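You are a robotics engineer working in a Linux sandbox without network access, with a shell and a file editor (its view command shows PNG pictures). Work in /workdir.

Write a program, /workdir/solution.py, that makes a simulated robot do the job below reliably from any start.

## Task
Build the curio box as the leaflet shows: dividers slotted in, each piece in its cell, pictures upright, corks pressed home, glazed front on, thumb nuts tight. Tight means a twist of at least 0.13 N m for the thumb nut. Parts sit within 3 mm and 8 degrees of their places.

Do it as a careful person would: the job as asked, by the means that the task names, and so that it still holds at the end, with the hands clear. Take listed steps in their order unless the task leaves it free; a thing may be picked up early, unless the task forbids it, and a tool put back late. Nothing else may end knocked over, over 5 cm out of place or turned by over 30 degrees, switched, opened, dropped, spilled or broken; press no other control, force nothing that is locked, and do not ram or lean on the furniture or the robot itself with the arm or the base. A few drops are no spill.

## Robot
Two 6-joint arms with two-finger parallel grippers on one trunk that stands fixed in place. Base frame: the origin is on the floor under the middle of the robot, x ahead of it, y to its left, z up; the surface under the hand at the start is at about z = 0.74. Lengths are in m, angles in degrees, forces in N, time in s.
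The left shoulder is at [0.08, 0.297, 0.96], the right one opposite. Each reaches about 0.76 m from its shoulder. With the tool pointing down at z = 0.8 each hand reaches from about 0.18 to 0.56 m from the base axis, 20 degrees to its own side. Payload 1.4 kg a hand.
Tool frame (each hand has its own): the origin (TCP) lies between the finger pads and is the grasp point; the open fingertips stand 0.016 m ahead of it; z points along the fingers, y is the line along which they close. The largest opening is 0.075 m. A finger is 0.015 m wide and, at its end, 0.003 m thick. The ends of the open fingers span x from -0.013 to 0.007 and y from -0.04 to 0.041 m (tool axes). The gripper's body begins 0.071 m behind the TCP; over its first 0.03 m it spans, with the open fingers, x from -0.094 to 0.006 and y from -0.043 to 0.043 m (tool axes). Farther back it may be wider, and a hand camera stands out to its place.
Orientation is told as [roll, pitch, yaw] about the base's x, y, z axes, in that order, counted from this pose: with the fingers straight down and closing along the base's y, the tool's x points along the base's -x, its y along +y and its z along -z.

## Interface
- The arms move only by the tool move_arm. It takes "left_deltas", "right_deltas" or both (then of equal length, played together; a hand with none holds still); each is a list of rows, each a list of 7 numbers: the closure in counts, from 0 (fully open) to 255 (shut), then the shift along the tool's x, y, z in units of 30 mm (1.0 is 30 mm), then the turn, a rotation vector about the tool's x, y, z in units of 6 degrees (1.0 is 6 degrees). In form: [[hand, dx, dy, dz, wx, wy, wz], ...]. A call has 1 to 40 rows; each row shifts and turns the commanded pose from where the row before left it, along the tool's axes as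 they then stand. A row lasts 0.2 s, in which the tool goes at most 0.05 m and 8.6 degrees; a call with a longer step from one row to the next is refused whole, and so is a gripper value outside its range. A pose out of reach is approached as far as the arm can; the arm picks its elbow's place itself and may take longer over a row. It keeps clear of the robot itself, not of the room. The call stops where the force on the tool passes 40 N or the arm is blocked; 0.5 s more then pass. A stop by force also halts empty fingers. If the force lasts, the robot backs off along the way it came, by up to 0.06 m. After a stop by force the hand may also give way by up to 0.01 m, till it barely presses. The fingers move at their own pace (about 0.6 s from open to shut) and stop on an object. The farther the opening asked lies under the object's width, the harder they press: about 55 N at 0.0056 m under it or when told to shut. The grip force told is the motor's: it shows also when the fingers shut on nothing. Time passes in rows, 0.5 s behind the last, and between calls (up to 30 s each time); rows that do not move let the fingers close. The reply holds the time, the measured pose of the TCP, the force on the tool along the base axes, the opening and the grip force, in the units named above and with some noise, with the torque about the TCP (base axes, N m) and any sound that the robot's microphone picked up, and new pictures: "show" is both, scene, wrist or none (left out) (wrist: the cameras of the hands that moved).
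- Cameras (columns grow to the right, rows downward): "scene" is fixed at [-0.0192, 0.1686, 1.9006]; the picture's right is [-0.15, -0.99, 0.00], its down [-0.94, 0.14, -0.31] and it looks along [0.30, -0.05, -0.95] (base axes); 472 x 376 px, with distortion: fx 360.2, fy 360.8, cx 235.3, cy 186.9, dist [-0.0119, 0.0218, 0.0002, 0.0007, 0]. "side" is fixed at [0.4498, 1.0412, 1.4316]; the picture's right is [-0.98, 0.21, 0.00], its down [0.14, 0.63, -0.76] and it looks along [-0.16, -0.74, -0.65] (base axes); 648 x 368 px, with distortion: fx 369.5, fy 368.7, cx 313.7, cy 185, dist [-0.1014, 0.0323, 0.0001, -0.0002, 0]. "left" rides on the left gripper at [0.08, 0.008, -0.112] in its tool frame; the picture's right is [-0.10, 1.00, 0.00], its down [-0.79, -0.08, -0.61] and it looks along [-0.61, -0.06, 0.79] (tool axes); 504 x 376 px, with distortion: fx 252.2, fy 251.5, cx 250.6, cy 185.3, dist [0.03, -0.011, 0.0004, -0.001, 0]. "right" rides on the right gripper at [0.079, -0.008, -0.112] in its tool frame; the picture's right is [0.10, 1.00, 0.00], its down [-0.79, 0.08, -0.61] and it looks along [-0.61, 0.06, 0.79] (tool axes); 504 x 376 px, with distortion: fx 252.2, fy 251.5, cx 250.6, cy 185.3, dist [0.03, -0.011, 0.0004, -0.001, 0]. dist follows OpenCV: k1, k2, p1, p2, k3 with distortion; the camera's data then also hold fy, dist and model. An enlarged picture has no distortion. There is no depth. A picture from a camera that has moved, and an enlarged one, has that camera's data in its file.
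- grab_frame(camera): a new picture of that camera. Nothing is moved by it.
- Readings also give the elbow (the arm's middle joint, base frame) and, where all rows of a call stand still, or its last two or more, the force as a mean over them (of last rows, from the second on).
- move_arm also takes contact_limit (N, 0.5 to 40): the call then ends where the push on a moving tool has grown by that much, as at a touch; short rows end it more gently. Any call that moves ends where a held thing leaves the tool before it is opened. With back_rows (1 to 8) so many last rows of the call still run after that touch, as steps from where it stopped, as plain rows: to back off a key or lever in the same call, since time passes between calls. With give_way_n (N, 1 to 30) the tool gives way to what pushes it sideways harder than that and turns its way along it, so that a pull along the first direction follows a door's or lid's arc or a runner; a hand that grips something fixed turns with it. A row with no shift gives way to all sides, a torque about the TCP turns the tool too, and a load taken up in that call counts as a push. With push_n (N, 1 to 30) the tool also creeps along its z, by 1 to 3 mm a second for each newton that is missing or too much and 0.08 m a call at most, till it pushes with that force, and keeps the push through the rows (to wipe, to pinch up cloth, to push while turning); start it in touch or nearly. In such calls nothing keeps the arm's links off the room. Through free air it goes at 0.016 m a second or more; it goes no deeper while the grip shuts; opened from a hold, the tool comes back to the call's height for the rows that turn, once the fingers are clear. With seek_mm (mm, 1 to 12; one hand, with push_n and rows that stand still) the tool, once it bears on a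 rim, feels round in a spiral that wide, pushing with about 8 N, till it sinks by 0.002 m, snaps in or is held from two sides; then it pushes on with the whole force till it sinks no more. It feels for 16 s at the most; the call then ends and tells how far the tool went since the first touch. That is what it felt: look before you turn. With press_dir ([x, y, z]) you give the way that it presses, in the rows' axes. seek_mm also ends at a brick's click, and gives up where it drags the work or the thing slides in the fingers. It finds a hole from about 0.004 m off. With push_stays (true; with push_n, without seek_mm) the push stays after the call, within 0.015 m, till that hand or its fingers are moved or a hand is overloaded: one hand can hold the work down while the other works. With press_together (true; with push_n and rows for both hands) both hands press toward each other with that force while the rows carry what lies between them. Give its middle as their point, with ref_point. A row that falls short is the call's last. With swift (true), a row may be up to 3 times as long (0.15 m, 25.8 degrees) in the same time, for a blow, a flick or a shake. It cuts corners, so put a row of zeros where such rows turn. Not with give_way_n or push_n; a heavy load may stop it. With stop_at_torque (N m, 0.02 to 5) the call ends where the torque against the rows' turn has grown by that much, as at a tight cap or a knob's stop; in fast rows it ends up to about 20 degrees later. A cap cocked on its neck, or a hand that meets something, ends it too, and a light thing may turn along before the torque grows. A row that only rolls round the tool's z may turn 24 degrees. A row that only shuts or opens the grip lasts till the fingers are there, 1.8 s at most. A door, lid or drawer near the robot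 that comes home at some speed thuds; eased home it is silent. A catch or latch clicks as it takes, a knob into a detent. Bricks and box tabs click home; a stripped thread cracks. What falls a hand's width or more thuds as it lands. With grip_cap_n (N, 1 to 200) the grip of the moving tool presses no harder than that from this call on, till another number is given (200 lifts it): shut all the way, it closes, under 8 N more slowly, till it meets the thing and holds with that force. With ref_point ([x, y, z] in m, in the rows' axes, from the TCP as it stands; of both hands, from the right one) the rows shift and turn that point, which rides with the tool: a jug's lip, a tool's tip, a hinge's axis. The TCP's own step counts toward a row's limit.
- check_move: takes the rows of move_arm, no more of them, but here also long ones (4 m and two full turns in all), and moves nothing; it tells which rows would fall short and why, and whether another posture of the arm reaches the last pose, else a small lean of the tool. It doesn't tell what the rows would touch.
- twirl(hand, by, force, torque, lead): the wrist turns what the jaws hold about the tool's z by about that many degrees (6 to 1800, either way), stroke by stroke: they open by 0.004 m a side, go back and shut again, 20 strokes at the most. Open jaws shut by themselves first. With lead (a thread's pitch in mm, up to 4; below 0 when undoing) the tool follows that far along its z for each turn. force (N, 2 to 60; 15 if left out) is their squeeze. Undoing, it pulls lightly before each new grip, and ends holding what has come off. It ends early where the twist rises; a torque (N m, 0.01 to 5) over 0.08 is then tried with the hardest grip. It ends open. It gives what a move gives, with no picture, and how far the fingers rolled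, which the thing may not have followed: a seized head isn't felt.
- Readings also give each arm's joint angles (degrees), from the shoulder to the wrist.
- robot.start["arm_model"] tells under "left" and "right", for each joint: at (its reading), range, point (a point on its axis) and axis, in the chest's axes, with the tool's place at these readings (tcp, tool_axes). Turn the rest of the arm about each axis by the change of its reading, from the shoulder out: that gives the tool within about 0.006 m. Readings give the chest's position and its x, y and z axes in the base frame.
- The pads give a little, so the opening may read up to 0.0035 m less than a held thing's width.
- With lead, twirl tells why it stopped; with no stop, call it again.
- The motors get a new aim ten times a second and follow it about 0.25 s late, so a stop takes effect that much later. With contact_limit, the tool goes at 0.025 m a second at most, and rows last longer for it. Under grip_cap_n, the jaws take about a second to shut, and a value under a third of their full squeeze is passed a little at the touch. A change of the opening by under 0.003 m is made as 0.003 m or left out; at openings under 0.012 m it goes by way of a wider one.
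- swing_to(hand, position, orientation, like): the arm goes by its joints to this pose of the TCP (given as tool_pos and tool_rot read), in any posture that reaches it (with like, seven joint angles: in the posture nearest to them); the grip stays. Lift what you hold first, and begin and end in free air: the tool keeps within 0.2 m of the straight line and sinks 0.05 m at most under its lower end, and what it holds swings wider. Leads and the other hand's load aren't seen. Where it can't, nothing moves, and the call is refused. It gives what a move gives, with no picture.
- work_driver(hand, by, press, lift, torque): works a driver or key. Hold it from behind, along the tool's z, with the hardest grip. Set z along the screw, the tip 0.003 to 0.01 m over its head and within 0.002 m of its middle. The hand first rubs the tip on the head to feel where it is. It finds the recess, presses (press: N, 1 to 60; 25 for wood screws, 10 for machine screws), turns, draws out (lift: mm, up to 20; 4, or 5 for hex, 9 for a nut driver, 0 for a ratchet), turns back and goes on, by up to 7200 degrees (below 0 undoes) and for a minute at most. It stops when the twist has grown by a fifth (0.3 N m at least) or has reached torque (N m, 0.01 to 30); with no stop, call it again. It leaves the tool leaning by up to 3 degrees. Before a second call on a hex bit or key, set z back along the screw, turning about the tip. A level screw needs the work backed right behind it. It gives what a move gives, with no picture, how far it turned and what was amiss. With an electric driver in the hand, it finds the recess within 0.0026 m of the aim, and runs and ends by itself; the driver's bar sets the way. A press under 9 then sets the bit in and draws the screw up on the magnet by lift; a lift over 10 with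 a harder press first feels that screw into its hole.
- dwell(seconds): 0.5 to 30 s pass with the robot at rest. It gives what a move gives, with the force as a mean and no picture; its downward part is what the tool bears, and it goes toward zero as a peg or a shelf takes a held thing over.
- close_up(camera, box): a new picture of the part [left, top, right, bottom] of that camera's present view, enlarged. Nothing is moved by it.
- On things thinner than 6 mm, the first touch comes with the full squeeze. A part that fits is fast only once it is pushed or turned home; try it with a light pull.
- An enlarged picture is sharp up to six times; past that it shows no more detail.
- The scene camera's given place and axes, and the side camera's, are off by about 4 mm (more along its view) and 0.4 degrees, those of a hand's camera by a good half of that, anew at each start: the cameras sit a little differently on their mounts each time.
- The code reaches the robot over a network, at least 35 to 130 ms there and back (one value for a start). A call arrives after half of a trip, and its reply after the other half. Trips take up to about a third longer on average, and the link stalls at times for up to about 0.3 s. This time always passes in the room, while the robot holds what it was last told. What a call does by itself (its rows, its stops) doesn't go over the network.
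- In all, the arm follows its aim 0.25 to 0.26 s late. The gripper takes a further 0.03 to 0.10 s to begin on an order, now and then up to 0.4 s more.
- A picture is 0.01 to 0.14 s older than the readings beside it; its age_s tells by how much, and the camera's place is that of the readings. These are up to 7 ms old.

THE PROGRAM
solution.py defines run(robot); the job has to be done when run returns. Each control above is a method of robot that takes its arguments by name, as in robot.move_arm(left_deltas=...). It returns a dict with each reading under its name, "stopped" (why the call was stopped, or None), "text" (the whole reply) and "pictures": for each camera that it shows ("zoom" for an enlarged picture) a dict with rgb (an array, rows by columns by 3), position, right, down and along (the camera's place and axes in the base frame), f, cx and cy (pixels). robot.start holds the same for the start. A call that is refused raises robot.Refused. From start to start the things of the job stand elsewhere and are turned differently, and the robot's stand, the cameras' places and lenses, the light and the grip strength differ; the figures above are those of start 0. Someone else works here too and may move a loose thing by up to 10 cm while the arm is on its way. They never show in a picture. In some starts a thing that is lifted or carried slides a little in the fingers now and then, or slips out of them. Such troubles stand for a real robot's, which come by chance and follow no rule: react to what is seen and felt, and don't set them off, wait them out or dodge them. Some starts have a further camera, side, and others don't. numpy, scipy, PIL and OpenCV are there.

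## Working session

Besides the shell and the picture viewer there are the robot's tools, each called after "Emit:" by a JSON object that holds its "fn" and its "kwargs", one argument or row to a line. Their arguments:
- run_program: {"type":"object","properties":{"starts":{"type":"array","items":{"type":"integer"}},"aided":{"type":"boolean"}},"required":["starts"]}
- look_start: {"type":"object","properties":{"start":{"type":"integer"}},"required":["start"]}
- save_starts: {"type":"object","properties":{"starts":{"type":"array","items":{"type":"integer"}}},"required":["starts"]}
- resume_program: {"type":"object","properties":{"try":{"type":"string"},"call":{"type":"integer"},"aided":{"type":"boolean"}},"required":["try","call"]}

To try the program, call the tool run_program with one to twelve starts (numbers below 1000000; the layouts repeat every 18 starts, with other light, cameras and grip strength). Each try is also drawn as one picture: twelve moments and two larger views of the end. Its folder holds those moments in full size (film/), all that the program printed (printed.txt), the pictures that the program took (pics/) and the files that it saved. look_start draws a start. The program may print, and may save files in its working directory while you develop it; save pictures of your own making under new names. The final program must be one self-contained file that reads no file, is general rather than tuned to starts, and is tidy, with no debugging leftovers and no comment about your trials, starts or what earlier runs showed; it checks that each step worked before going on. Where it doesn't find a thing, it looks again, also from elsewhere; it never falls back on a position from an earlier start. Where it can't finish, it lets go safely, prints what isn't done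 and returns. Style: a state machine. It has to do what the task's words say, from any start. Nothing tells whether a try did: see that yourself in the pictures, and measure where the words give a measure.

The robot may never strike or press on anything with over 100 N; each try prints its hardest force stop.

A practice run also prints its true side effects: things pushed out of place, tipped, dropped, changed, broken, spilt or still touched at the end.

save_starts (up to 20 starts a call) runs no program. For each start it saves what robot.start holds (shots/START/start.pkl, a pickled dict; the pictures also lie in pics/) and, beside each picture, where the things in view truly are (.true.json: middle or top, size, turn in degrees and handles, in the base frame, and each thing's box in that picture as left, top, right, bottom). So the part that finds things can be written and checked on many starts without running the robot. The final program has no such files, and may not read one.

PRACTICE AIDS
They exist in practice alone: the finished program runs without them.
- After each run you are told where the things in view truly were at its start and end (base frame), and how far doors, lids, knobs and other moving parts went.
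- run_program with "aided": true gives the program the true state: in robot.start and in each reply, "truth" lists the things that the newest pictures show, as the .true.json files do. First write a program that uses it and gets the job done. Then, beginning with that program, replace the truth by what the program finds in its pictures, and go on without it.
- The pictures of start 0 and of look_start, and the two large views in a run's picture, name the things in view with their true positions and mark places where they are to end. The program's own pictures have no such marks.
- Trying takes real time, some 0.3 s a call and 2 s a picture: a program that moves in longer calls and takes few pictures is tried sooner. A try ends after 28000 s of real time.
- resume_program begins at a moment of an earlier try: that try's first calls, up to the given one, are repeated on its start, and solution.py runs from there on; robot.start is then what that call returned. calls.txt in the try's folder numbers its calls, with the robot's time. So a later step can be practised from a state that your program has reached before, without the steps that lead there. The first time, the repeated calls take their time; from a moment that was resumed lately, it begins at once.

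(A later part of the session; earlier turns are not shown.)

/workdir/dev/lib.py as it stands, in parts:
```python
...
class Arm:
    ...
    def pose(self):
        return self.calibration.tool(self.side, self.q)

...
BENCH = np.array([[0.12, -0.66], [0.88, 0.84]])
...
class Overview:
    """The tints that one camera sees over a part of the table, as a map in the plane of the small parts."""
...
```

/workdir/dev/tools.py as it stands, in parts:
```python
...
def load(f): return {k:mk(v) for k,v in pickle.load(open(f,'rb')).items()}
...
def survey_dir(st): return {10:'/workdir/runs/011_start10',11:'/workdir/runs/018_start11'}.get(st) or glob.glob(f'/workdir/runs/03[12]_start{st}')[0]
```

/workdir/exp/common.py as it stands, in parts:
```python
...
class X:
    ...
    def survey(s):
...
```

```bash
cd /workdir; cat src/p5_space.py src/p6_parts.py src/p7_survey.py; cat dev/t36.py; cat dev/tools.py
```

```text
# ---------------------------------------------------------------------------------------------
# Free space

NO_LOAD = np.zeros((0, 3))


class Terrain:
    """A height map of what stands on the table, widened by several margins."""
    MARGINS = (1, 2, 4, 7, 12)
    ORIGIN, SHAPE = np.array([0.0, -0.8]), (1000, 1700)

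    def __init__(self, bodies, leaflet):
        heights = np.zeros(self.SHAPE, np.uint8)
        footprints = [apply(pose, solid.corners()) for pose, solids in bodies for solid in solids]
        footprints += [apply(leaflet, block_hull((x, 200), (-215, 215), (0, (x + 4) * 1.73)).corners())
                       for x in range(0, 150, 4)]
        for corners in sorted(footprints, key=lambda corners: corners[:, 2].max()):
            outline = cv2.convexHull(np.round((corners[:, :2] - self.ORIGIN)[:, ::-1] / MM * 8).astype(np.int32))
            cv2.fillConvexPoly(heights, outline, min((corners[:, 2].max() - TABLE_Z) / MM, 255), shift=3)
        heights[:165, 360:1240] = 123
        heights[int(leaflet[0, 3] / MM) + 190:] = 255
        self.maps = [cv2.dilate(heights, cv2.getStructuringElement(cv2.MORPH_ELLIPSE, (2 * m + 1, 2 * m + 1)))
                     for m in self.MARGINS]

    def clearance(self, points, least=0):
        """The widest margin, in mm, by which all points stay beside what is higher than they are."""
        i, j = np.clip(np.round((points[:, :2] - self.ORIGIN) / MM), 0, np.subtract(self.SHAPE, 1)).astype(int).T
        height = np.minimum((points[:, 2] - TABLE_Z) / MM, 255)
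        for margin, heights in list(zip(self.MARGINS, self.maps))[::-1]:
            if margin >= least and (height > heights[i, j]).all():
                return margin
        return 0


@functools.lru_cache(maxsize=None)
def hand_points(width_mm):
    """Points on the hand in the tool frame; those far from the fingertips stand out by a margin."""
    fingers = np.vstack([hull.edges()[0] for hull in finger_models(width_mm)])
    fingers[:, 0] *= np.where((fingers[:, 0] < 0) & (fingers[:, 2] < 0), 1.18, 1)
    points = [fingers[fingers[:, 2] > -30 * MM], fingers[::6]]
    points += [part for hull in (PALM, WRIST, CAMERA) for part in (hull.edges()[0], hull.corners())]
    return np.vstack(points)


def arm_points(side, q):
    """Points under the forearm and the wrist."""
    places = forward(side, q)[1]
    spine = np.vstack([np.linspace(places[2], places[3], 6), places[4]])
    return (spine[:, None] + 0.035 * np.array([[1, 0, -1], [-1, 0, -1], [0, 1, -1], [0, -1, -1]])).reshape(-1, 3)


def body_points(arm, q, load=NO_LOAD):
    """Points on the hand, its load and the arm at these joint readings."""
    hand = np.vstack([hand_points(int(arm.width / MM))[::3], load])
    return np.vstack([apply(arm.calibration.tool(arm.side, q), hand), arm_points(arm.side, q)])


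def plan_swing(arm, goal, terrain, load=NO_LOAD, other=None):
    """Joint waypoints from where the arm is to `goal`, drawn back as far as it takes to pass freely."""
    others = cKDTree(body_points(other, other.q)) if other else None

    def free(a, b):
        count = int(np.abs(b - a).max() / (3 * DEG)) + 2
        for k in range(1, count):
            q = a + (b - a) * k / count
            room = 15 * MM * min(1.0, np.abs(q - arm.q).max() / (12 * DEG), np.abs(q - goal).max() / (12 * DEG))
            world = body_points(arm, q, load)
            if others and others.query(world[::4], distance_upper_bound=0.04)[0].min() < 0.04:
                return False
            if not terrain.clearance(world - UP * room, least=7 if room > 14 * MM else 1):
                return False
        return True

    def retreats(q):
        """Places to draw back to from these joint readings: straight up, or by the shoulder."""
        up = [inverse(arm.side, raised(forward(arm.side, q)[0], height)) for height in (0.04, 0.08, 0.13)]
        back = [np.clip(q + angle * DEG * np.array([0, -1, 0.45, 0.4, 0, 0]), JOINT_LOW + 0.1, JOINT_HIGH - 0.1)
                for angle in (12, 24, 40, 60)]
        return [q] + [via for via in up + back if slack(via) > 2 * DEG and free(q, via)]

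    if free(arm.q, goal):
        return [goal]
    routes = [[arm.q, a, b, goal] for a, b in itertools.product(retreats(arm.q), retreats(goal))]
    for _, a, b, _ in sorted(routes, key=lambda route: np.abs(np.diff(route, axis=0)).max(1).sum()):
        if free(a, b):
            return [via for via in (a, b) if via is not arm.q and via is not goal] + [goal]
    return None


def looking_at(arm, point, axes, distance, row=-0.25):
    """The tool pose with these axes that shows the point over the fingertips."""
    mount = arm.calibration.mounts[arm.side]
    return frame(axes, point - axes @ apply(mount, np.array([0, row, 1]) * distance))


def bearing(side, point):
    return np.arctan2(point[1] - SHOULDER[side][1], point[0] - SHOULDER[side][0])


# ---------------------------------------------------------------------------------------------
# The parts, and ways to grip and move them

HOVER = 45 * MM
ROUND = np.arange(24) * 15 * DEG
LEANS = np.array([20, 10, 30, 0, 40, -10, 48, -20]) * DEG


class Part:
    """One piece of the kit. `goal` is its pose in the case, `entry` the height at which it meets its seat."""

    def __init__(self, name, solids, goal, entry, tips, widths, turns, bulk=None):
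        self.name, self.kind, self.solids = name, name.split()[-1], solids
        self.bulk = bulk or solids
        self.goal, self.entry, self.tips = at(*np.array(goal[:3]) * MM, *goal[3:]), entry * MM, tips * MM
        self.widths, self.turns = np.array(widths) * MM, turns
        self.points = np.vstack([solid.corners() for solid in self.bulk])
        self.pose, self.placed = None, False

    def width(self, grip):
        return np.abs(grip[:2, 1]) ** 2 @ self.widths / (norm(grip[:2, 1]) ** 2)

    def grips(self):
        """Tool poses in the part's frame, each with how little it is liked."""
        yaws = np.arange(4) * np.pi / 2 if self.kind == "block" else [0.0]
        shifts = [0.0]
        if self.kind == "divider":
            shifts = np.array([0, -0.25, 0.25, -0.5, 0.5, -0.72, 0.72]) * self.points[:, 0].max()
        for yaw, lean, shift in itertools.product(yaws, LEANS, shifts):
            yield (((lean - 15 * DEG) / (25 * DEG)) ** 2 + (shift / 0.03) ** 2 + (np.cos(yaw) > 0.5) * 0.3 * (len(yaws) > 1),
                   grip_at(yaw, lean, self.tips, shift))


def grip_at(yaw, lean, tips, shift=0.0, bank=0.0):
    """The tool over a point on the x axis, with the lowest corner of its fingertips at the height `tips`."""
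    axes = pointing(yaw, lean, bank)
    height = tips + 5 * MM * np.cos(lean) + 6 * MM * abs(np.sin(lean))
    return frame(axes, np.array([shift, 0, height]) - axes[:, 2] * 11 * MM)


def kit():
    """The parts in the leaflet's order."""
    both = np.array([0, np.pi])
    parts = [Part("long divider", LONG_DIVIDER, (0, 0, FLOOR), RIM, 22, (3, 3), both)]
    parts += [Part("short divider", SHORT_DIVIDER, (x, 0, FLOOR, np.pi / 2), RIM, 22, (3, 3), both) for x in (-64, 64, 0)]
    parts += [Part(f"{name} jar", jar_model(colour), (*CELLS[f"{name} jar"], FLOOR), SEAT_TOP, 8, (28, 28), ROUND, GLASS)
              for name, colour in PIGMENT.items()]
    parts += [Part("cork", CORK, (*CELLS[f"{name} jar"], FLOOR + 16.6), FLOOR + 23, 8, (23, 23), ROUND) for name in PIGMENT]
    parts += [Part(f"{name} reel", reel_model(colour), (*CELLS[f"{name} reel"], FLOOR), PEG_TOP, 10, (25, 25), ROUND)
              for name, colour in THREAD.items()]
    parts += [Part(f"{name} block", [slab(30, 40, 0, 26, colour, dim(colour, 0.65), step=2 * MM)],
                   (*CELLS[f"{name} block"], FLOOR), SEAT_TOP, 10, (30, 40), [0.0]) for name, colour in PAINT.items()]
    parts += [Part("front", FRONT, (0, 0, RIM), STUD_TOP, 11, (20, 20), both)]
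    parts += [Part("thumb nut", NUT, (x, y, RIM + 6), STUD_TOP, 2, (20, 20), ROUND) for x, y in STUDS]
    return parts


def strain(arm, pose, opening, terrain):
    """How awkward it is to come down to this tool pose with this opening; infinite where it can't be done."""
    q = arm.angles(pose)
    room = slack(q)
    room = min(room, slack(arm.angles(raised(pose, HOVER)))) if room > 3 * DEG else room
    if room < 3 * DEG:
        return np.inf
    points = np.vstack([apply(pose, hand_points(int(opening / MM))), arm_points(arm.side, q)])
    clearance = terrain.clearance(points)
    return 15 * DEG / room + 5 / clearance + 0.3 * q[5] ** 2 if clearance else np.inf


def easiest(arm, poses, opening, terrain):
    return min(((strain(arm, pose, opening, terrain), pose) for pose in poses), key=lambda option: option[0])


# ---------------------------------------------------------------------------------------------
# Finding things on the mat

BENCH = np.array([[0.12, -0.66], [0.88, 0.84]])


def tint(colour, mat=MAT):
    """How a colour differs from the mat's: two shares of hue and a lesser one of brightness."""
    r, g, b = np.moveaxis(np.log((colour + 25.0) / (np.asarray(mat) + 25.0)), -1, 0)
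    return np.stack([r - g, b - g, 0.4 * (r + g + b) / 3], -1).astype(np.float32)


class Overview:
    """The tints that one camera sees over a part of the table, as a map in the plane of the small parts."""
    CELL, LEVEL = 1.5 * MM, TABLE_Z + 12 * MM

    def __init__(self, pictures, area, hiding=()):
        self.pictures, self.eye = pictures, pictures[0].pose[:3, 3]
        x, y = np.meshgrid(*(np.arange(low, high, self.CELL) for low, high in area.T), indexing="ij")
        self.points = np.dstack([x, y, 0 * x + self.LEVEL])
        whole = pictures[0].sample(pictures[0].pixels(self.points))
        self.seen, colour = pictures[0].inside(pictures[0].pixels(self.points)), whole.copy()
        for tile in pictures[1:]:
            pixels = tile.pixels(self.points)
            inside = tile.inside(pixels, 1) & self.seen
            if inside.sum() > 100:
                values = tile.sample(pixels)[inside]
                colour[inside] = values * np.median((whole[inside] + 1) / (values + 1), axis=0)
        self.hide(hiding)
        green = self.seen & (colour[..., 1] > 1.04 * colour[..., [0, 2]].max(-1)) & (colour[..., 1] > 70)
        mat = np.median(colour[green], axis=0) if green.sum() > 200 else np.array(MAT, float)
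        tints = tint(colour * MAT / mat)
        plain = (self.seen & (norm(tints[..., :2]) < 0.07) & (abs(tints[..., 2]) < 0.2)).astype(np.float32)
        sums = cv2.blur(np.dstack([tints * plain[..., None], plain]), (75, 75))
        self.tints = tints - sums[..., :3] / (sums[..., 3:] + 0.03)
        self.bare = self.seen & (norm(self.tints * [1, 1, 0.4]) < 0.08)
        patches = cv2.findNonZero(cv2.erode(self.bare.astype(np.uint8), np.ones((13, 13))))
        self.mat = np.zeros(x.shape, np.uint8)
        if patches is not None:
            cv2.fillConvexPoly(self.mat, cv2.convexHull(patches), 1)
        self.mat = cv2.dilate(self.mat, np.ones((13, 13))) > 0

    def hide(self, bodies):
        """Leaves out what these bodies cover."""
        covered = np.zeros(self.seen.shape, np.uint8)
        for corners in (apply(pose, solid.corners()) for pose, solids in bodies for solid in solids):
            reach = (self.LEVEL - self.eye[2]) / np.minimum(corners[:, 2:] - self.eye[2], -5 * MM)
            cells = self.cell(self.eye + (corners - self.eye) * reach)
            cv2.fillConvexPoly(covered, cv2.convexHull(cells[:, ::-1].astype(np.int32)), 1)
        self.seen = self.seen & (cv2.dilate(covered, np.ones((5, 5))) == 0)

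    def cell(self, points):
        return np.round((points[..., :2] - self.points[0, 0, :2]) / self.CELL).astype(int)

    def render(self, pose, solids, half, step=1):
        offsets = np.arange(-half, half + 1) * step * self.CELL
        x, y = np.meshgrid(pose[0, 3] + offsets, pose[1, 3] + offsets, indexing="ij")
        colour = cast([TABLE, (pose, solids)], self.eye, np.c_[x.ravel(), y.ravel(), 0 * x.ravel() + self.LEVEL] - self.eye)[0]
        return np.nan_to_num(tint(colour)).reshape(*x.shape, 3)

    def match(self, pose, solids, reach, step=1):
        """Slides the model up to `reach`. Gives how much of the map it explains at best, what share of
        its own looks are there, and the pose."""
        half = int((max(norm(solid.corners()[:, :2]).max() for solid in solids) + 22 * MM) / self.CELL / step)
        model, middle, wide = self.render(pose, solids, half, step), self.cell(pose[:3, 3]), half + int(reach / self.CELL / step)
        rows, columns = (middle[k] + np.arange(-wide, wide + 1) * step for k in range(2))
        i, j = np.ix_(np.clip(rows, 0, self.seen.shape[0] - 1), np.clip(columns, 0, self.seen.shape[1] - 1))
        known = self.seen[i, j] & self.mat[i, j] & (i == rows[:, None]) & (j == columns)
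        power = (model**2).sum(-1)
        gain = (2 * cv2.matchTemplate(self.tints[i, j] * known[..., None], model, cv2.TM_CCORR)
                - cv2.matchTemplate(0.3 + 0.7 * known.astype(np.float32), power, cv2.TM_CCORR))
        best = np.unravel_index(gain.argmax(), gain.shape)
        place = self.points[0, 0, :2] + (middle + (np.array(best) - wide + half) * step) * self.CELL
        return gain.max() * step**2, gain.max() / (power.sum() + 1e-6), frame(pose[:3, :3], (*place, pose[2, 3]))

    def find_large(self, solids, turns, near=None, reach=0.8):
        """The pose of a large thing, or None."""
        near = self.points.mean((0, 1)) if near is None else near
        pose = max((self.match(on_table(*near[:2], yaw), solids, reach, 4) for yaw in turns), key=lambda m: m[0])[2]
        turns = [flip + a * DEG for flip in (0, np.pi)[:1 + (np.ptp(turns) > 2)] for a in range(-6, 7, 2)]
        _, share, pose = max((self.match(pose @ at(yaw=yaw), solids, 0.04, 2) for yaw in turns), key=lambda m: m[0])
        fit = Fit(self.pictures[1:] or self.pictures, pose, solids, [TABLE], [0.01, 0.01, 1e-4, 1e-4, 1e-4, 0.03])
        self.debug = share, fit.score
        return fit.pose if share > 0.25 else None

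    def find_small(self, kinds):
        """Sightings (share, name, pose) of the small parts whose models `kinds` gives by name."""
        foreign = cv2.GaussianBlur(np.minimum(norm(self.tints) / 0.2, 1) * (self.seen & self.mat), (0, 0), 4)
        peaks = np.argwhere((foreign > 0.5) & (foreign == cv2.dilate(foreign, np.ones((11, 11)))))
        options = []
        for i, j in peaks:
            for name, solids in kinds.items():
                turns = np.arange(12) * 15 * DEG if "block" in name else [0.0]
                options.append((*max((self.match(on_table(*self.points[i, j, :2], yaw), solids, 12 * MM) for yaw in turns),
                                     key=lambda m: m[0]), name))
        sightings = []
        for gain, share, pose, name in sorted(options, key=lambda option: -option[0]):
            if share > 0.3 and all(gap_xy(pose, other[2]) > (26 if "block" in name + other[1] else 18) * MM for other in sightings):
                sightings.append((share, name, pose))
        return sorted(sightings, key=lambda sighting: -sighting[0])


def scan(robot, camera, area, fix=np.eye(4)):
    """A fixed camera's picture, followed by close-ups that cover the area at about a pixel a millimetre."""
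    whole = Picture(robot.grab_frame(camera=camera)["pictures"][camera])
    whole.pose = fix @ whole.told
    x, y = np.meshgrid(*(np.arange(low, high, 0.02) for low, high in area.T))
    points = np.c_[x.ravel(), y.ravel(), 0 * x.ravel() + TABLE_Z]
    pixels = whole.pixels(points)
    pixels = pixels[whole.inside(pixels)]
    size = whole.size / np.clip(norm(points.mean(0) - whole.pose[:3, 3]) / whole.focal[0] / MM, 1, 6)
    pictures = [whole]
    if len(pixels):
        low, span = pixels.min(0), np.ptp(pixels, axis=0)
        counts = np.maximum(np.ceil(span / (0.92 * size)), 1)
        for index in np.unique(np.minimum((pixels - low) // ((span + 1) / counts), counts - 1), axis=0):
            corner = np.clip(low + (index + 0.5) * span / counts - size / 2, 0, whole.size - size)
            tile = Picture(robot.close_up(camera=camera, box=[int(v) for v in (*corner, *(corner + size))])["pictures"]["zoom"])
            tile.pose = fix @ tile.told
            pictures.append(tile)
    return pictures
from tools import *
KINDS={p.name:p.solids for p in kit() if p.kind not in('divider','front')}
FULL=RACK+[slab(258,3,5,40,(70,170,170),(30,110,110))]+[slab(130,3,5,40,(250,240,210),(150,135,105),m) for m in ((-80,-34),(80,-34),(0,-68))]
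def err(T,t): return np.r_[(T[:2,3]-t['centre'][:2])/MM,wrap(yaw_of(T)-t['yaw']*DEG)/DEG]
out={}
for st in (map(int,sys.argv[1:]) if sys.argv[1:] else range(18)):
    P=list(load(survey_dir(st)+'/survey.pkl').values()); T=truths(st); t0=time.process_time(); O=Overview(P,BENCH); s=f'{st} '; R={}
    for name,S,turns in (('leaf',LEAFLET,[0.]),('black curio case',CASE,np.arange(0,180,10)*DEG),('long divider',FULL,np.arange(0,180,10)*DEG),('glazed front',FRONT,np.arange(0,180,10)*DEG)):
        X=R[name]=O.find_large(S,turns); s+=f'| {O.debug[0]:.2f} {O.debug[1]:.2f} '
        if X is None: continue
        O.hide([(X,S)]); c=T['black curio case'][0]['centre']
        s+=str(err(X,T[name][0] if name in T else dict(centre=np.add(c[:2],np.array(LEAF[st])*MM),yaw=0)).round().astype(int))
    F=O.find_small(KINDS); out[st]=(R,F); bad=[]
    for p in kit():
        for t in T.get(tname(p),[]) if p.name in KINDS else ():
            f=[f for f in F if norm(err(f[2],t)[:2])<18]
            if not f or f[0][1]!=p.name: bad.append((p.name,f[0][1] if f else None))
    print(s,len(F),set(bad),'nuts',sum(f[1]=='thumb nut' for f in F),'low',[(round(float(f[0]),2),f[1]) for f in F[-2:]],round(time.process_time()-t0,1))
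pickle.dump(out,open('det.pkl','wb'))
import sys; sys.path.insert(0,'/workdir/dev')
from lib import *; import pickle,json,glob,time
from sheet import sheet
np.set_printoptions(precision=1,suppress=True,linewidth=200)
def mk(d):
    p=Picture.__new__(Picture); p.__dict__.update(d); p.grains={}; p.size=np.array(p.rgb.shape[1::-1]); p.smooth=cv2.GaussianBlur(p.rgb.astype(np.float32),(0,0),.7); return p
def load(f): return {k:mk(v) for k,v in pickle.load(open(f,'rb')).items()}
def overlay(p,pose,solids,scen,k=1,im=None,col=(255,0,0),blind=False):
    im=cv2.resize(p.rgb,None,fx=k,fy=k,interpolation=cv2.INTER_CUBIC) if im is None else im
    e=Edges(p,pose,solids,scen,blind)
    for u in (p.pixels(apply(pose,e.points))+.5)*k-.5: cv2.circle(im,(int(round(u[0]*8)),int(round(u[1]*8))),11,col,-1,cv2.LINE_AA,3)
    return im
def mmdeg(T):
    v=untwist(T); return np.r_[v[:3]/MM,v[3:]/DEG]
from scipy.optimize import least_squares
def bundle(fn,G,free,groups,widths=(8,5,3,2,2),gs=2.0,blind=False):
    """groups: [pictures,pose,scenery,sigma(6)] ; poses are updated in place"""
    G=dict(G); G0=dict(G); n=len(free); P0=[g[1] for g in groups]
    for w in widths:
        S=fn(G); SS=[fn({**G,k:G[k]+1e-5}) for k in free]; R=[];J=[];W=[]
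        for i,g in enumerate(groups):
            for p in g[0]:
                e=Edges(p,g[1],S,g[2],blind)
                if not len(e.points): continue
                e.measure(g[1],w); r,sl=e.linearise(g[1],g[1]); j=np.zeros((len(r),n+6*len(groups))); j[:,n+6*i:n+6*i+6]=sl*g[3]; eye=apply(inv(g[1]),p.pose[:3,3])
                for a,s in enumerate(SS):
                    q=np.vstack([o.edges(eye)[0] for o in s]); j[:,a]=((q[e.index]-e.points)*sl[:,:3]).sum(1)/1e-5
                R.append(r);J.append(j);W.append(e.weight)
        r,J,W=np.concatenate(R),np.vstack(J),np.concatenate(W); pr=np.r_[np.full(n,gs**-2),np.ones(6*len(groups))]
        x0=np.r_[[G[k]-G0[k] for k in free],np.concatenate([untwist(inv(a)@g[1])/g[3] for a,g in zip(P0,groups)])]; x=0*x0
        for it in range(5):
            V=W/(1+((r-J@x)/(.4*w/(1+.5*it)+.2))**2)**2; H=J.T@(J*V[:,None])+np.diag(pr); x=np.linalg.solve(H,J.T@(V*r)-pr*x0)
        for a,k in enumerate(free): G[k]+=x[a]
        for i,g in enumerate(groups): g[1]=g[1]@twist(x[n+6*i:n+6*i+6]*g[3])
    print({k:round(float(G[k]),2) for k in free},'inl',np.mean((np.abs(r-J@x)<1)&(W>.3)).round(2),len(r)); return G
def truths(s):
    T={}
    for cam in ('scene','side','left','right'):
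        j=json.load(open(f'/workdir/shots/{s}/pics/000_{cam}.true.json'))
        for t in (j if isinstance(j,list) else j['things']):
            L=T.setdefault(t['name'],[])
            if not any(u['centre']==t['centre'] for u in L): L.append(t)
    return T
NAMES={'jar':'{} pigment jar','reel':'{} cotton reel','block':'{} picture block'}
def tname(p): return NAMES[p.kind].format(p.name.split()[0]) if p.kind in NAMES else {'cork':'cork stopper','front':'glazed front'}.get(p.name,p.name)
class FakeRobot:
    def __init__(s,st): s.start=pickle.load(open(f'/workdir/shots/{st}/start.pkl','rb'))
LEAF=[(103,55),(114,124),(100,45),(137,61),(106,109),(102,50),(102,73),(116,62),(100,40),(122,60),(118,85),(106,79),(100,78),(100,41),(102,52),(133,50),(108,73),(112,118)]
def survey_dir(st): return {10:'/workdir/runs/011_start10',11:'/workdir/runs/018_start11'}.get(st) or glob.glob(f'/workdir/runs/03[12]_start{st}')[0]
```

```bash
cd /workdir; cat exp/common.py exp/common2.py exp/common3.py exp/common4.py
```

```text
import pickle, time, sys
np.set_printoptions(precision=1,suppress=True,linewidth=200)
def dump(p,**kw): return dict(rgb=p.rgb,pose=p.pose,told=p.told,focal=p.focal,centre=p.centre,**kw)
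def mmdeg(T):
    v=untwist(T); return np.r_[v[:3]/MM,v[3:]/DEG]
class X:
    def __init__(s,robot):
        s.robot=robot; s.cal=Calibration(); s.arms={k:Arm(robot,k,s.cal) for k in SIDES}; s.P={}
        s.truth={}
        for t in robot.start.get('truth',[]): s.truth.setdefault(t['name'],[]).append(t)
        s.log=open('log.txt','w',1)
    def say(s,*a): print(*a,file=s.log)
    def tp(s,name,i=0):
        t=s.truth[name][i]; return on_table(*t['centre'][:2],t['yaw']*DEG)
    def park(s,side):
        A=s.arms[side]; sg=1 if side=='left' else -1
        s.go(A,frame(pointing(sg*80*DEG,0),[.1,sg*.55,1.0]))
    def go(s,A,T,load=np.zeros((0,3))):
        way=plan_swing(A,A.angles(T),s.terrain,load)
        assert way is not None,'no way'
        return A.swing(*way)
    def setup(s):
        s.cal.loosen_case(.0005,s.tp('black curio case'))
        c=s.cal.case(); s.leaflet=on_table(c[0,3]+.1,c[1,3]+.075)
        s.extra=[]; s.retile()
    def retile(s): s.terrain=Terrain([(s.cal.case(),CASE)]+s.extra,s.leaflet)
    def hand(s,A,colour=UNKNOWN): return (A.pose,finger_models(round(A.width/MM),colour,1.5)+[PALM])
    def free(s,A,T,least=7):
        q=A.angles(T); return slack(q)>4*DEG and s.terrain.clearance(np.vstack([apply(T,hand_points(75))-UP*.03,arm_points(A.side,q)]),least)
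    def calibrate(s,side,n=7):
        A=s.arms[side]; c=s.cal.case(); b=bearing(side,c[:3,3]); views=[]
        for yaw,lean,bank,d,o in itertools.product((0,-35,35,-70,70),(20,0,40),(0,-20,20),(.22,.19,.26),(0,-.06,.06)):
            T=looking_at(A,apply(c,[o,0,.02]),pointing(b+yaw*DEG,lean*DEG,bank*DEG),d)
            if s.free(A,T,12): views.append((T,A.angles(T)))
        pick=[views[0]]
        while len(pick)<n: pick.append(max(views,key=lambda v:min(norm((v[1]-p[1])*[3,2,1.5,1,1,.6]) for p in pick)))
        for k,(T,q) in enumerate(pick):
            s.go(A,T); p=A.picture(); c=s.cal.case(); scen=[TABLE,s.hand(A)]
            sig=[.02,.02,.02,.1,.1,.1]; best=None
            for roll in (0,-3,3,-6,6) if k<3 else (0,):
                start=p.pose@frame(rot_z(roll*DEG))@inv(p.pose)@c
                f=Fit([p],start,CASE,scen,sig,axes=A.pose,reach=56 if k<2 else 30,rounds=(8,6,4,3,2,2))
                if best is None or f.score>best.score: best=f
                if f.score>.75: break
            f=best; pre=mmdeg(inv(A.pose)@f.pose@inv(c)@A.pose)
            sur=s.cal.update(side,A.q,f,s.cal.case,[.5*MM]*3+[.1*DEG]*3) if f.score>.65 else -1
            p.pose=A.camera
            g=Fit([p],A.pose,finger_models(75,FINGER)[:6]+finger_models(75,FINGER)[8:14],[TABLE,(A.pose,finger_models(75)[6:8]+finger_models(75)[14:]+[PALM])],[.004]*3+[.002]*3,reach=12 if k==0 else 0)
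            pf=mmdeg(inv(A.pose)@g.pose); s.P[f'cal_{side}{k}']=dump(p,tool=A.pose,w=A.width,q=A.q)
            if f.score<.7 or sur>3: s.say(side,k,f'{f.score:.2f} {f.count} {sur:.1f}',pre,f'fing {g.score:.2f} {g.count}',pf[:3])
            if g.score>.6: q=A.q; s.cal.update(side,q,g,lambda st:s.cal.tool(side,q,st),[.3*MM]*3+[5*DEG]*3)
        own=s.cal.state[s.cal.PART[side]]; s.say(side,'off',own[:6]/DEG,'sag',own[6:9]/DEG*100,'base',own[9:12]/MM,own[12:14]/DEG,'mount',own[14:17]/MM,own[17:]/DEG)
    def survey(s):
        whole=Picture(s.robot.grab_frame(camera='scene')['pictures']['scene']); P={'scene':dump(whole)}
        u=whole.pixels(np.array([[x,y,.74] for x in (.14,.86) for y in (-.6,.8)]))
        lo,hi=np.clip(u.min(0),0,whole.size),np.clip(u.max(0),0,whole.size)
        a=whole.size/min(6,(whole.pose[2,3]-.74)/whole.focal[0]/.001); n=np.ceil((hi-lo-.15*a)/(.85*a)).astype(int)
        for i,x in enumerate(np.linspace(lo[0],hi[0]-a[0],n[0])):
            for j,y in enumerate(np.linspace(lo[1],hi[1]-a[1],n[1])):
                r=whole.rays(np.array([[x+a[0]*k,y+a[1]*l] for k in (0,.5,1) for l in (0,.5,1)])); W=whole.pose[:3,3]+r*((.74-whole.pose[2,3])/r[:,2:])
                if ((W[:,0]>.14)&(W[:,0]<.86)&(W[:,1]>-.6)&(W[:,1]<.8)).any():
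                    P[f't{i}{j}']=dump(Picture(s.robot.close_up(camera='scene',box=[int(x),int(y),int(x+a[0]),int(y+a[1])])['pictures']['zoom']))
        pickle.dump(P,open('survey.pkl','wb')); return P
    def save(s): pickle.dump(s.P,open('pics.pkl','wb'))
    def rep(s,A,tag,T=None):
        s.say(tag,(A.pose[:3,3]-[0,0,.74])/MM if T is None else (A.pose[:3,3]-T[:3,3])/MM,'c',(A.command[:3,3]-A.reading[:3,3])/MM,'F',A.force,f'w {A.width*1e3:.1f} {A.reply[A.side+"_finger_force"]}',(A.reply['stopped'] or '')[:90])
    def see(s,A,pose,solids,name=None,zoom=True,sig=(.006,.006,.002,.005,.005,.05),reach=14,scen=(),pts=None):
        p=A.picture(); ps=[p]; scen=[TABLE,s.hand(A)]+list(scen)
        f=Fit(ps,pose,solids,scen,sig,reach=reach)
        if zoom:
            W=apply(f.pose,np.vstack([x.corners() for x in solids])*1.3) if pts is None else pts
            ps=[close_up(s.robot,A.side,p,W)]; f=Fit(ps,f.pose,solids,scen,sig,rounds=(8,5,3,2))
        if name: s.P[name]=dump(ps[0],tool=A.pose,fit=f.pose,w=A.width)
        return f
def rack_model(rows=(0,1,2,3)):
    D=[slab(258,3,5,40,(70,170,170),(30,110,110),step=5*MM)]+[slab(130,3,5,40,(250,240,210),(190,175,145),m,5*MM) for m in ((-80,-34),(80,-34),(0,-68))]
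    return RACK+[D[i] for i in rows]
def grip_pose(part,yaw,lean,height,bank=0,shift=(0,0)):
    R=pointing(yaw,lean,bank); return frame(R,apply(part,[*shift,height])-R@[0,0,.011])

NAMES={'jar':'{} pigment jar','reel':'{} cotton reel','block':'{} picture block'}
def tname(p): return NAMES[p.kind].format(p.name.split()[0]) if p.kind in NAMES else {'cork':'cork stopper','front':'glazed front'}.get(p.name,p.name)
class Y(X):
    def setup(s):
        s.parts=kit(); T={k:list(v) for k,v in s.truth.items()}; T['short divider'].sort(key=lambda t:t['centre'][0])
        for p in s.parts:
            L=T.get(tname(p),[])
            if L: t=L.pop(0); p.pose=raised(on_table(*t['centre'][:2],t['yaw']*DEG),5*MM*(p.kind=='divider'))
        s.rack=s.tp('long divider'); X.setup(s)
    def bodies(s,but=None): return [(s.cal.case(),CASE),(s.rack,RACK)]+[(o.pose,o.bulk) for o in s.parts if o is not but and o.pose is not None]
    def retile(s,but=None): s.terrain=Terrain(s.bodies(but),s.leaflet)
    def near(s,p,r=.2): return [(o.pose,o.solids) for o in s.parts if o is not p and o.pose is not None and gap_xy(o.pose,p.pose)<r]
    def part(s,name,i=0): return [p for p in s.parts if p.name==name][i]
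    def plan(s,p,sides=SIDES):
        s.retile(p); best=(np.inf,); C=s.cal.case()
        for A in (s.arms[k] for k in sides):
            for c,G in p.grips():
                w=p.width(G)
                c1,T1=easiest(A,[p.pose@at(yaw=t)@G for t in p.turns],w+.014,s.terrain); c2,T2=easiest(A,[C@p.goal@at(yaw=t)@G for t in p.turns],w+.007,s.terrain)
                if c+c1+c2<best[0]: best=(c+c1+c2,A,inv(p.pose)@T1,inv(C)@T2@inv(G),G)
        return best
    def pick(s,p,A,G1,G,cap=25):
        w=p.width(G); A.jaws(min(.075,w+.022)); p.pose=p.pose@G1@inv(G); T=p.pose@G
        s.go(A,raised(T,HOVER)); scen=s.near(p)+([(s.rack,RACK)] if p.kind=='divider' else [])
        f=s.see(A,p.pose,p.solids,p.name+'_hover',sig=(.008,.008,.003,.005,.005,.05 if len(p.turns)<3 else 1e-4),reach=16,scen=scen,zoom=p.kind not in('divider','front'))
        s.say(p.name,'hover',f'{f.score:.2f}',f.count,mmdeg(inv(p.pose)@f.pose)); 
        if f.score>.5: p.pose=f.pose
        T=p.pose@G; A.line(raised(T,.018)); A.settle(raised(T,.018),1.5*MM,3*MM); A.send([shifted(A.command,T[:3,3]-A.pose[:3,3])],pause=1); A.settle(T,1.2*MM); s.rep(A,'at',T)
        A.jaws(0,grip_cap_n=cap); s.rep(A,'shut',T)
        held=inv(A.pose)@p.pose
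        A.line(raised(T,HOVER+.01)); s.rep(A,'lifted',T)
        return s.inhand(A,p,held,'_held')
    def inhand(s,A,p,held,tag,scen=()):
        P=A.pose@held; pic=A.picture(); scen=[TABLE,s.hand(A)]+list(scen)
        sig=[.003,.003,.003,.03,.06,.03]
        f=Fit([pic],P,p.solids,scen,sig,axes=A.pose,reach=8)
        z=pic
        if p.kind not in('divider','front'):
            z=close_up(s.robot,A.side,pic,apply(f.pose,p.points*1.2)); f=Fit([z],f.pose,p.solids,scen,sig,axes=A.pose,rounds=(10,6,4,3,2))
        s.P[p.name+tag]=dump(z,tool=A.pose,fit=f.pose,w=A.width)
        s.say('inhand',f'{f.score:.2f}',f.count,mmdeg(inv(A.pose)@f.pose@inv(held)))
        return inv(A.pose)@f.pose if f.score>.4 else held
    def aim(s,A,p,held,goal,high):
        s.go(A,raised(s.cal.case()@goal,high+.03)@inv(held),apply(held,p.points)); T=raised(s.cal.case()@goal,high)@inv(held); A.line(T); A.settle(T,1.5*MM)
        pic=A.picture(); c=s.cal.case(); scen=[TABLE,s.hand(A),(A.pose@held,p.bulk)]+[(o.pose,o.solids) for o in s.parts if o.placed]
        f=Fit([pic],c,CASE,scen,[.004]*3+[.01]*3,axes=c@goal,reach=10)
        s.P[p.name+'_aim']=dump(pic,tool=A.pose,fit=f.pose,w=A.width)
        s.say('aim',f'{f.score:.2f}',f.count,mmdeg(inv(c@goal)@f.pose@goal))
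        return f.pose@goal

PLAY=np.array([.8,.6,.6,.5,.8,.8])*DEG
class Z(Y):
    def close(s,A,p,pose,sig,tag,reach=24,depths=(-4,-2,2,4),pitches=(),pic=None,scen=()):
        pic=pic or A.picture(); z=close_up(s.robot,A.side,pic,apply(pose,(p.points-p.points.mean(0))*1.25+p.points.mean(0)))
        mid=apply(pose,p.points.mean(0)); ray=unit(mid-z.pose[:3,3]); ax=frame(A.pose[:3,:3],mid)
        V=[shifted(ax@frame(rot_y(a*DEG))@inv(ax)@pose,ray*d*MM) for d in (0,*depths) for a in (0,*pitches)][1:]
        f=Fit([z],pose,p.bulk,[(A.pose,finger_models(round(A.width/MM),UNKNOWN,1.)+[PALM])]+list(scen),sig,axes=ax,reach=reach,blind=True,rounds=(5,4,3,2),variants=V)
        s.P[p.name+'_'+tag]=dump(z,tool=A.pose,fit=f.pose,w=A.width)
        s.say(tag,f'{f.score:.2f}',f.count,mmdeg(inv(ax)@f.pose@inv(pose)@ax),'y',round(apply(inv(A.pose),apply(f.pose,p.points.mean(0)))[1]/MM,2)); return f
    def pick(s,p,A,G1,G,cap=40):
        w=p.width(G); A.jaws(min(.075,w+.022)); p.pose=p.pose@G1@inv(G); T=p.pose@G
        s.go(A,raised(T,HOVER)); scen=s.near(p)+([(s.rack,RACK)] if p.kind=='divider' else []); pic=A.picture(); small=p.kind not in('divider','front')
        yaw=.05 if len(p.turns)<3 else 1e-4
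        f=Fit([pic],p.pose,p.solids,[TABLE,s.hand(A)]+scen,(.008 if small else .002,.008,.001,.002,.002,yaw),reach=16); s.say(p.name,'hover',f'{f.score:.2f}',f.count,mmdeg(inv(p.pose)@f.pose))
        if f.score>.4: p.pose=f.pose
        if small:
            f=s.close(A,p,p.pose,[.003]*3+[.002,.002,.002 if yaw<.01 else .02],'hover',pic=pic)
            if f.score>.5: p.pose=f.pose
        T=p.pose@G; A.line(raised(T,.018)); A.settle(raised(T,.018),1.5*MM,3*MM); A.send([shifted(A.command,T[:3,3]-A.pose[:3,3])],pause=1); A.settle(T,1.2*MM)
        A.jaws(0,grip_cap_n=cap); s.rep(A,'shut',T)
        held=inv(A.pose)@p.pose; held[1,3]-=apply(held,p.points.mean(0))[1]
        if small: held=inv(A.pose)@s.close(A,p,A.pose@held,[.002,.0005,.002,.01,.004,.01],'shut').pose
        A.line(raised(T,HOVER+.01))
        if small: held=inv(A.pose)@s.close(A,p,A.pose@held,[.001,.0005,.001,.01,.004,.01],'held',depths=()).pose
        return held
    def sight(s,A,others=(),axes=None):
        pic=A.picture(); c=s.cal.case(); scen=[TABLE,s.hand(A)]+list(others)+[(o.pose,o.solids) for o in s.parts if o.placed]
        f=Fit([pic],c,CASE,scen,[.004]*3+[.01]*3,axes=A.pose,reach=9,rounds=(4,3,2,2)); fix=c@inv(f.pose); pic.pose=fix@pic.pose; s.score=f.score
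        return pic,fix@A.pose
    def come_down(s,A,T,bias):
        q=[A.angles(raised(T,h))+bias for h in (.010,.004,0)]; way=np.sign(q[2]-q[0]); way[[0,4,5]]=1; back=q[0]-way*PLAY
        A.send([raised(A.command,.008)]+[forward(A.side,k)[0] for k in (back,back,q[0],q[0],q[1],q[2])])
    def wiggle(s,A,r,turns=2):
        b=A.command; R=rot_z(A.q[0]); A.send([shifted(b,R@[r*np.cos(t),(r+1.5*MM)*np.sin(t),0]) for t in np.arange(6*turns)*np.pi/3]+[b])
    def other(s,A): return s.arms['left' if A.side=='right' else 'right']
    def go(s,A,T,load=NO_LOAD):
        way=plan_swing(A,A.angles(T),s.terrain,load,s.other(A)); assert way is not None,'no way'
        return A.swing(*way)
    def watch(s,A,p,W,H):
        B=s.other(A); pts=apply(W,p.points); edge=np.vstack([o.edges(np.array([0,0,1.]))[0] for o in p.bulk]); load=apply(inv(H),edge[::6])
        tree=cKDTree(np.vstack([body_points(A,A.angles(raised(W,h)@H),load) for h in (0,.04,.09)])); Wp=raised(W,p.entry-p.goal[2,3]); marks=apply(Wp,edge[::len(edge)//60])
        holder=(Wp@H,finger_models(3)+[PALM,WRIST,CAMERA]); best=(-1,); mid=marks.mean(0); sg=1 if B.side=='left' else -1
        for yaw,lean,d,row in itertools.product(np.arange(0,131,15)*-sg,(12,24,36,48),(.29,.33,.38),(-.15,-.36)):
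            T=looking_at(B,mid,pointing(yaw*DEG,lean*DEG),d,row); q=B.angles(T)
            if slack(q)<6*DEG or (T@s.cal.mounts[B.side])[0,3]<.15: continue
            body=body_points(B,q)
            if not s.terrain.clearance(body-UP*.02,12) or tree.query(body[::3])[0].min()<.055: continue
            cam=T@s.cal.mounts[B.side]; L=apply(inv(cam),marks); rays=marks-cam[:3,3]
            seen=np.mean((abs(L[:,0]/L[:,2])<.93)&(abs(L[:,1]/L[:,2])<.7)&(cast([holder,(T,finger_models(75)+[PALM])],cam[:3,3],rays)[1]>1))
            side=abs(unit(rays.mean(0))@W[:3,1]) if p.kind=='divider' else 1
            v=seen**2*min(side,.5)/d**.5
            if v>best[0]: best=(v,T,yaw,lean,d,seen,side)
        s.say('watch',best[2:]); s.go(B,best[1]); c=s.sight(B,[(A.pose@inv(H),p.bulk),(A.pose,holder[1])])[0].pose; s.say('watch score',s.score); return c
    def both(s,A,p,held,cam,tag=None,wide=False,axes=None):
        B=s.other(A); pic,tool=s.sight(A,[(A.pose@held,p.bulk)]); side=B.picture(); side.pose=cam; P=tool@held
        z=close_up(s.robot,B.side,side,apply(P,(p.points-p.points.mean(0))*[1.1,1.1,1.3]+p.points.mean(0)))
        scen=[TABLE,(s.cal.case(),CASE),(tool,finger_models(round(A.width/MM),UNKNOWN,1.5)+[PALM,CAMERA]),(cam@inv(B.camera)@B.pose,s.hand(B)[1])]+[(o.pose,o.solids) for o in s.parts if o.placed]
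        f=Fit([z,pic],P,p.solids,scen,[.004,.001,.004,.01,.05,.005],axes=tool,reach=14 if wide else 0,rounds=(7,5,3,2,2),blind=False,variants=[tool@frame(rot_y(a*DEG))@held for a in (-6,-4,-2,2,4,6)])
        if tag:
            s.P[p.name+'_'+tag]=dump(z,tool=tool,fit=f.pose,w=A.width); s.P[p.name+'_'+tag+'b']=dump(pic,tool=tool,fit=f.pose,w=A.width)
        s.fit=f; return tool,inv(tool)@f.pose

class Count:
    def __init__(s,r): s.r=r; s.n=0; s.start=r.start; s.Refused=r.Refused
    def __getattr__(s,k):
        f=getattr(s.r,k)
        def g(**kw): s.n+=1; return f(**kw)
        return g
def jacobian(side,q,point=(0,0,0)):
    T=forward(side,q)[0]@frame(None,point); D=[forward(side,q+1e-5*e)[0]@frame(None,point) for e in np.eye(6)]
    return np.array([np.r_[d[:3,3]-T[:3,3],rotvec(d[:3,:3]@T[:3,:3].T)] for d in D]).T/1e-5
class V(Z):
    def __init__(s,robot,name=None):
        robot=Count(robot)
        if name is None: Z.__init__(s,robot); s.setup(); return
        s.__dict__.update(pickle.load(open(f'/workdir/dev/ck_{name}.pkl','rb'))); robot.n=s.n
        s.robot=robot; s.P={}; s.log=open('log.txt','w',1); s.arms={}
        s.cal=Calibration(); s.cal.__dict__.update(s.calD); s.parts=kit()
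        for p,(a,b) in zip(s.parts,s.partD): p.pose,p.placed=a,b
        for k,d in s.armD.items(): A=s.arms[k]=Arm.__new__(Arm); A.__dict__.update(d); A.robot=robot; A.calibration=s.cal
        s.retile()
    def ck(s,name,**kw):
        d=dict(n=s.robot.n,truth=s.truth,rack=s.rack,leaflet=s.leaflet,calD=s.cal.__dict__,partD=[(p.pose,p.placed) for p in s.parts],
               armD={k:{a:b for a,b in A.__dict__.items() if a not in('robot','calibration','reply')} for k,A in s.arms.items()},**kw)
        pickle.dump(d,open(f'/workdir/dev/ck_{name}.pkl','wb')); s.say('CK',name,s.robot.n)
    def tr(s,side,*names): return [(t['centre'],t['tilt'],t['yaw'],t['foot_top_z']) for t in s.robot.grab_frame(camera=side).get('truth',[]) if any(n in t['name'] for n in names)]
    def snd(s,A):
        t=A.reply['text']; return t[t.find('sound'):][:70].split('\n')[0] if 'sound' in t else ''
    def seat(x,p,A,held,goal,down=True):
        depth=p.entry-goal[2,3]; H=inv(held); c=x.cal.case(); W=c@goal; R=rot_z(bearing(A.side,W[:3,3]))
        x.go(A,raised(W,max(.065,depth+.04))@H,apply(held,p.points)); A.line(raised(W,depth+.012)@H)
        def where():
            _,tool=x.sight(A,[(A.pose@held,p.bulk)]); P=tool@held
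            return tool,np.r_[(P[:3,3]-W[:3,3])@R/MM,rotvec(P[:3,:3]@W[:3,:3].T)@R/DEG]
        bias=np.zeros(6); T=raised(W,depth+.003)@H; out=[]
        for j in range(7):
            x.come_down(A,T,bias); tool,w=where(); out.append(w[:3]-[0,0,depth/MM+3]); bias+=(A.angles(T)-A.angles(tool))*(1 if j==0 else .5)
            if norm(w[:2])<.5 and abs(out[-1][2])<2: break
        x.say(*out,f'{x.score:.2f}')
        if down:
            b=A.command; A.send([raised(b,-.003),raised(b,-.005),raised(b,-.008)]); x.wiggle(A,.002); x.say('in',where()[1])
            b=A.command; A.send([raised(b,-depth*k/4) for k in (1,2,3,4)]); x.wiggle(A,.002,1); x.say('final',where()[1],A.force)
            A.jaws(A.width+.008); A.line(raised(A.pose,.07)); p.pose=x.cal.case()@goal; p.placed=True
        return where,bias
```

```bash
cd /workdir/dev; cat build.sh b.sh; cat sheet.py; cat > t37.py <<'E'
from tools import *
ims=[]
for st in map(int,sys.argv[1:]):
    P=list(load(survey_dir(st)+'/survey.pkl').values()); t0=time.process_time(); O=Overview(P,BENCH); print(len(P),O.points.shape,time.process_time()-t0,P[0].pose[:3,3]*100,P[1].focal,P[1].rgb.shape)
    a=np.clip(128+O.tints*250,0,255).astype(np.uint8); b=np.dstack([O.bare,O.mat,O.seen]).astype(np.uint8)*255
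    ims.append(np.hstack([a[::-1,::-1],b[::-1,::-1]]))
cv2.imwrite('../v/a.png',np.vstack(ims)[...,::-1])
E
python3 t37.py 0 8 3
```

```text
#!/bin/bash
cd /workdir; cat src/p*.py > dev/lib.py
cat dev/lib.py "$@" > solution.py
python3 -m py_compile solution.py
#!/bin/bash
cd /workdir; dev/build.sh exp/common.py exp/common2.py exp/common3.py exp/common4.py exp/$1.py
import pickle,cv2,numpy as np,sys
def sheet(items,out,cols=3,size=(504,376)):
    ims=[]
    for n,im in items:
        im=cv2.resize(np.ascontiguousarray(im[:,:,::-1]),size,interpolation=cv2.INTER_CUBIC); cv2.putText(im,str(n),(4,16),0,0.55,(0,0,0),3); cv2.putText(im,str(n),(4,16),0,0.55,(0,255,255),1); ims.append(im)
    while len(ims)%cols: ims.append(np.zeros_like(ims[0]))
    cv2.imwrite(out,np.vstack([np.hstack(ims[i:i+cols]) for i in range(0,len(ims),cols)]))
if __name__=='__main__':
    P=pickle.load(open(sys.argv[1],'rb')); ks=list(P)
    for i in range(0,len(ks),12): sheet([(k,P[k]['rgb']) for k in ks[i:i+12]],f'/workdir/v/s{i//12}.png')
    print(len(ks))
13 (507, 1000, 3) 0.529005571 [ -1.9  16.9 190.1] [1156.8 1156.8] (376, 472, 3)
17 (507, 1000, 3) 0.649068429 [ 51.1  -8.8 192.4] [1175.8 1175.8] (376, 472, 3)
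10 (507, 1000, 3) 0.3890983590000001 [ 58.6  11.6 190.4] [1164. 1164.] (376, 472, 3)
```

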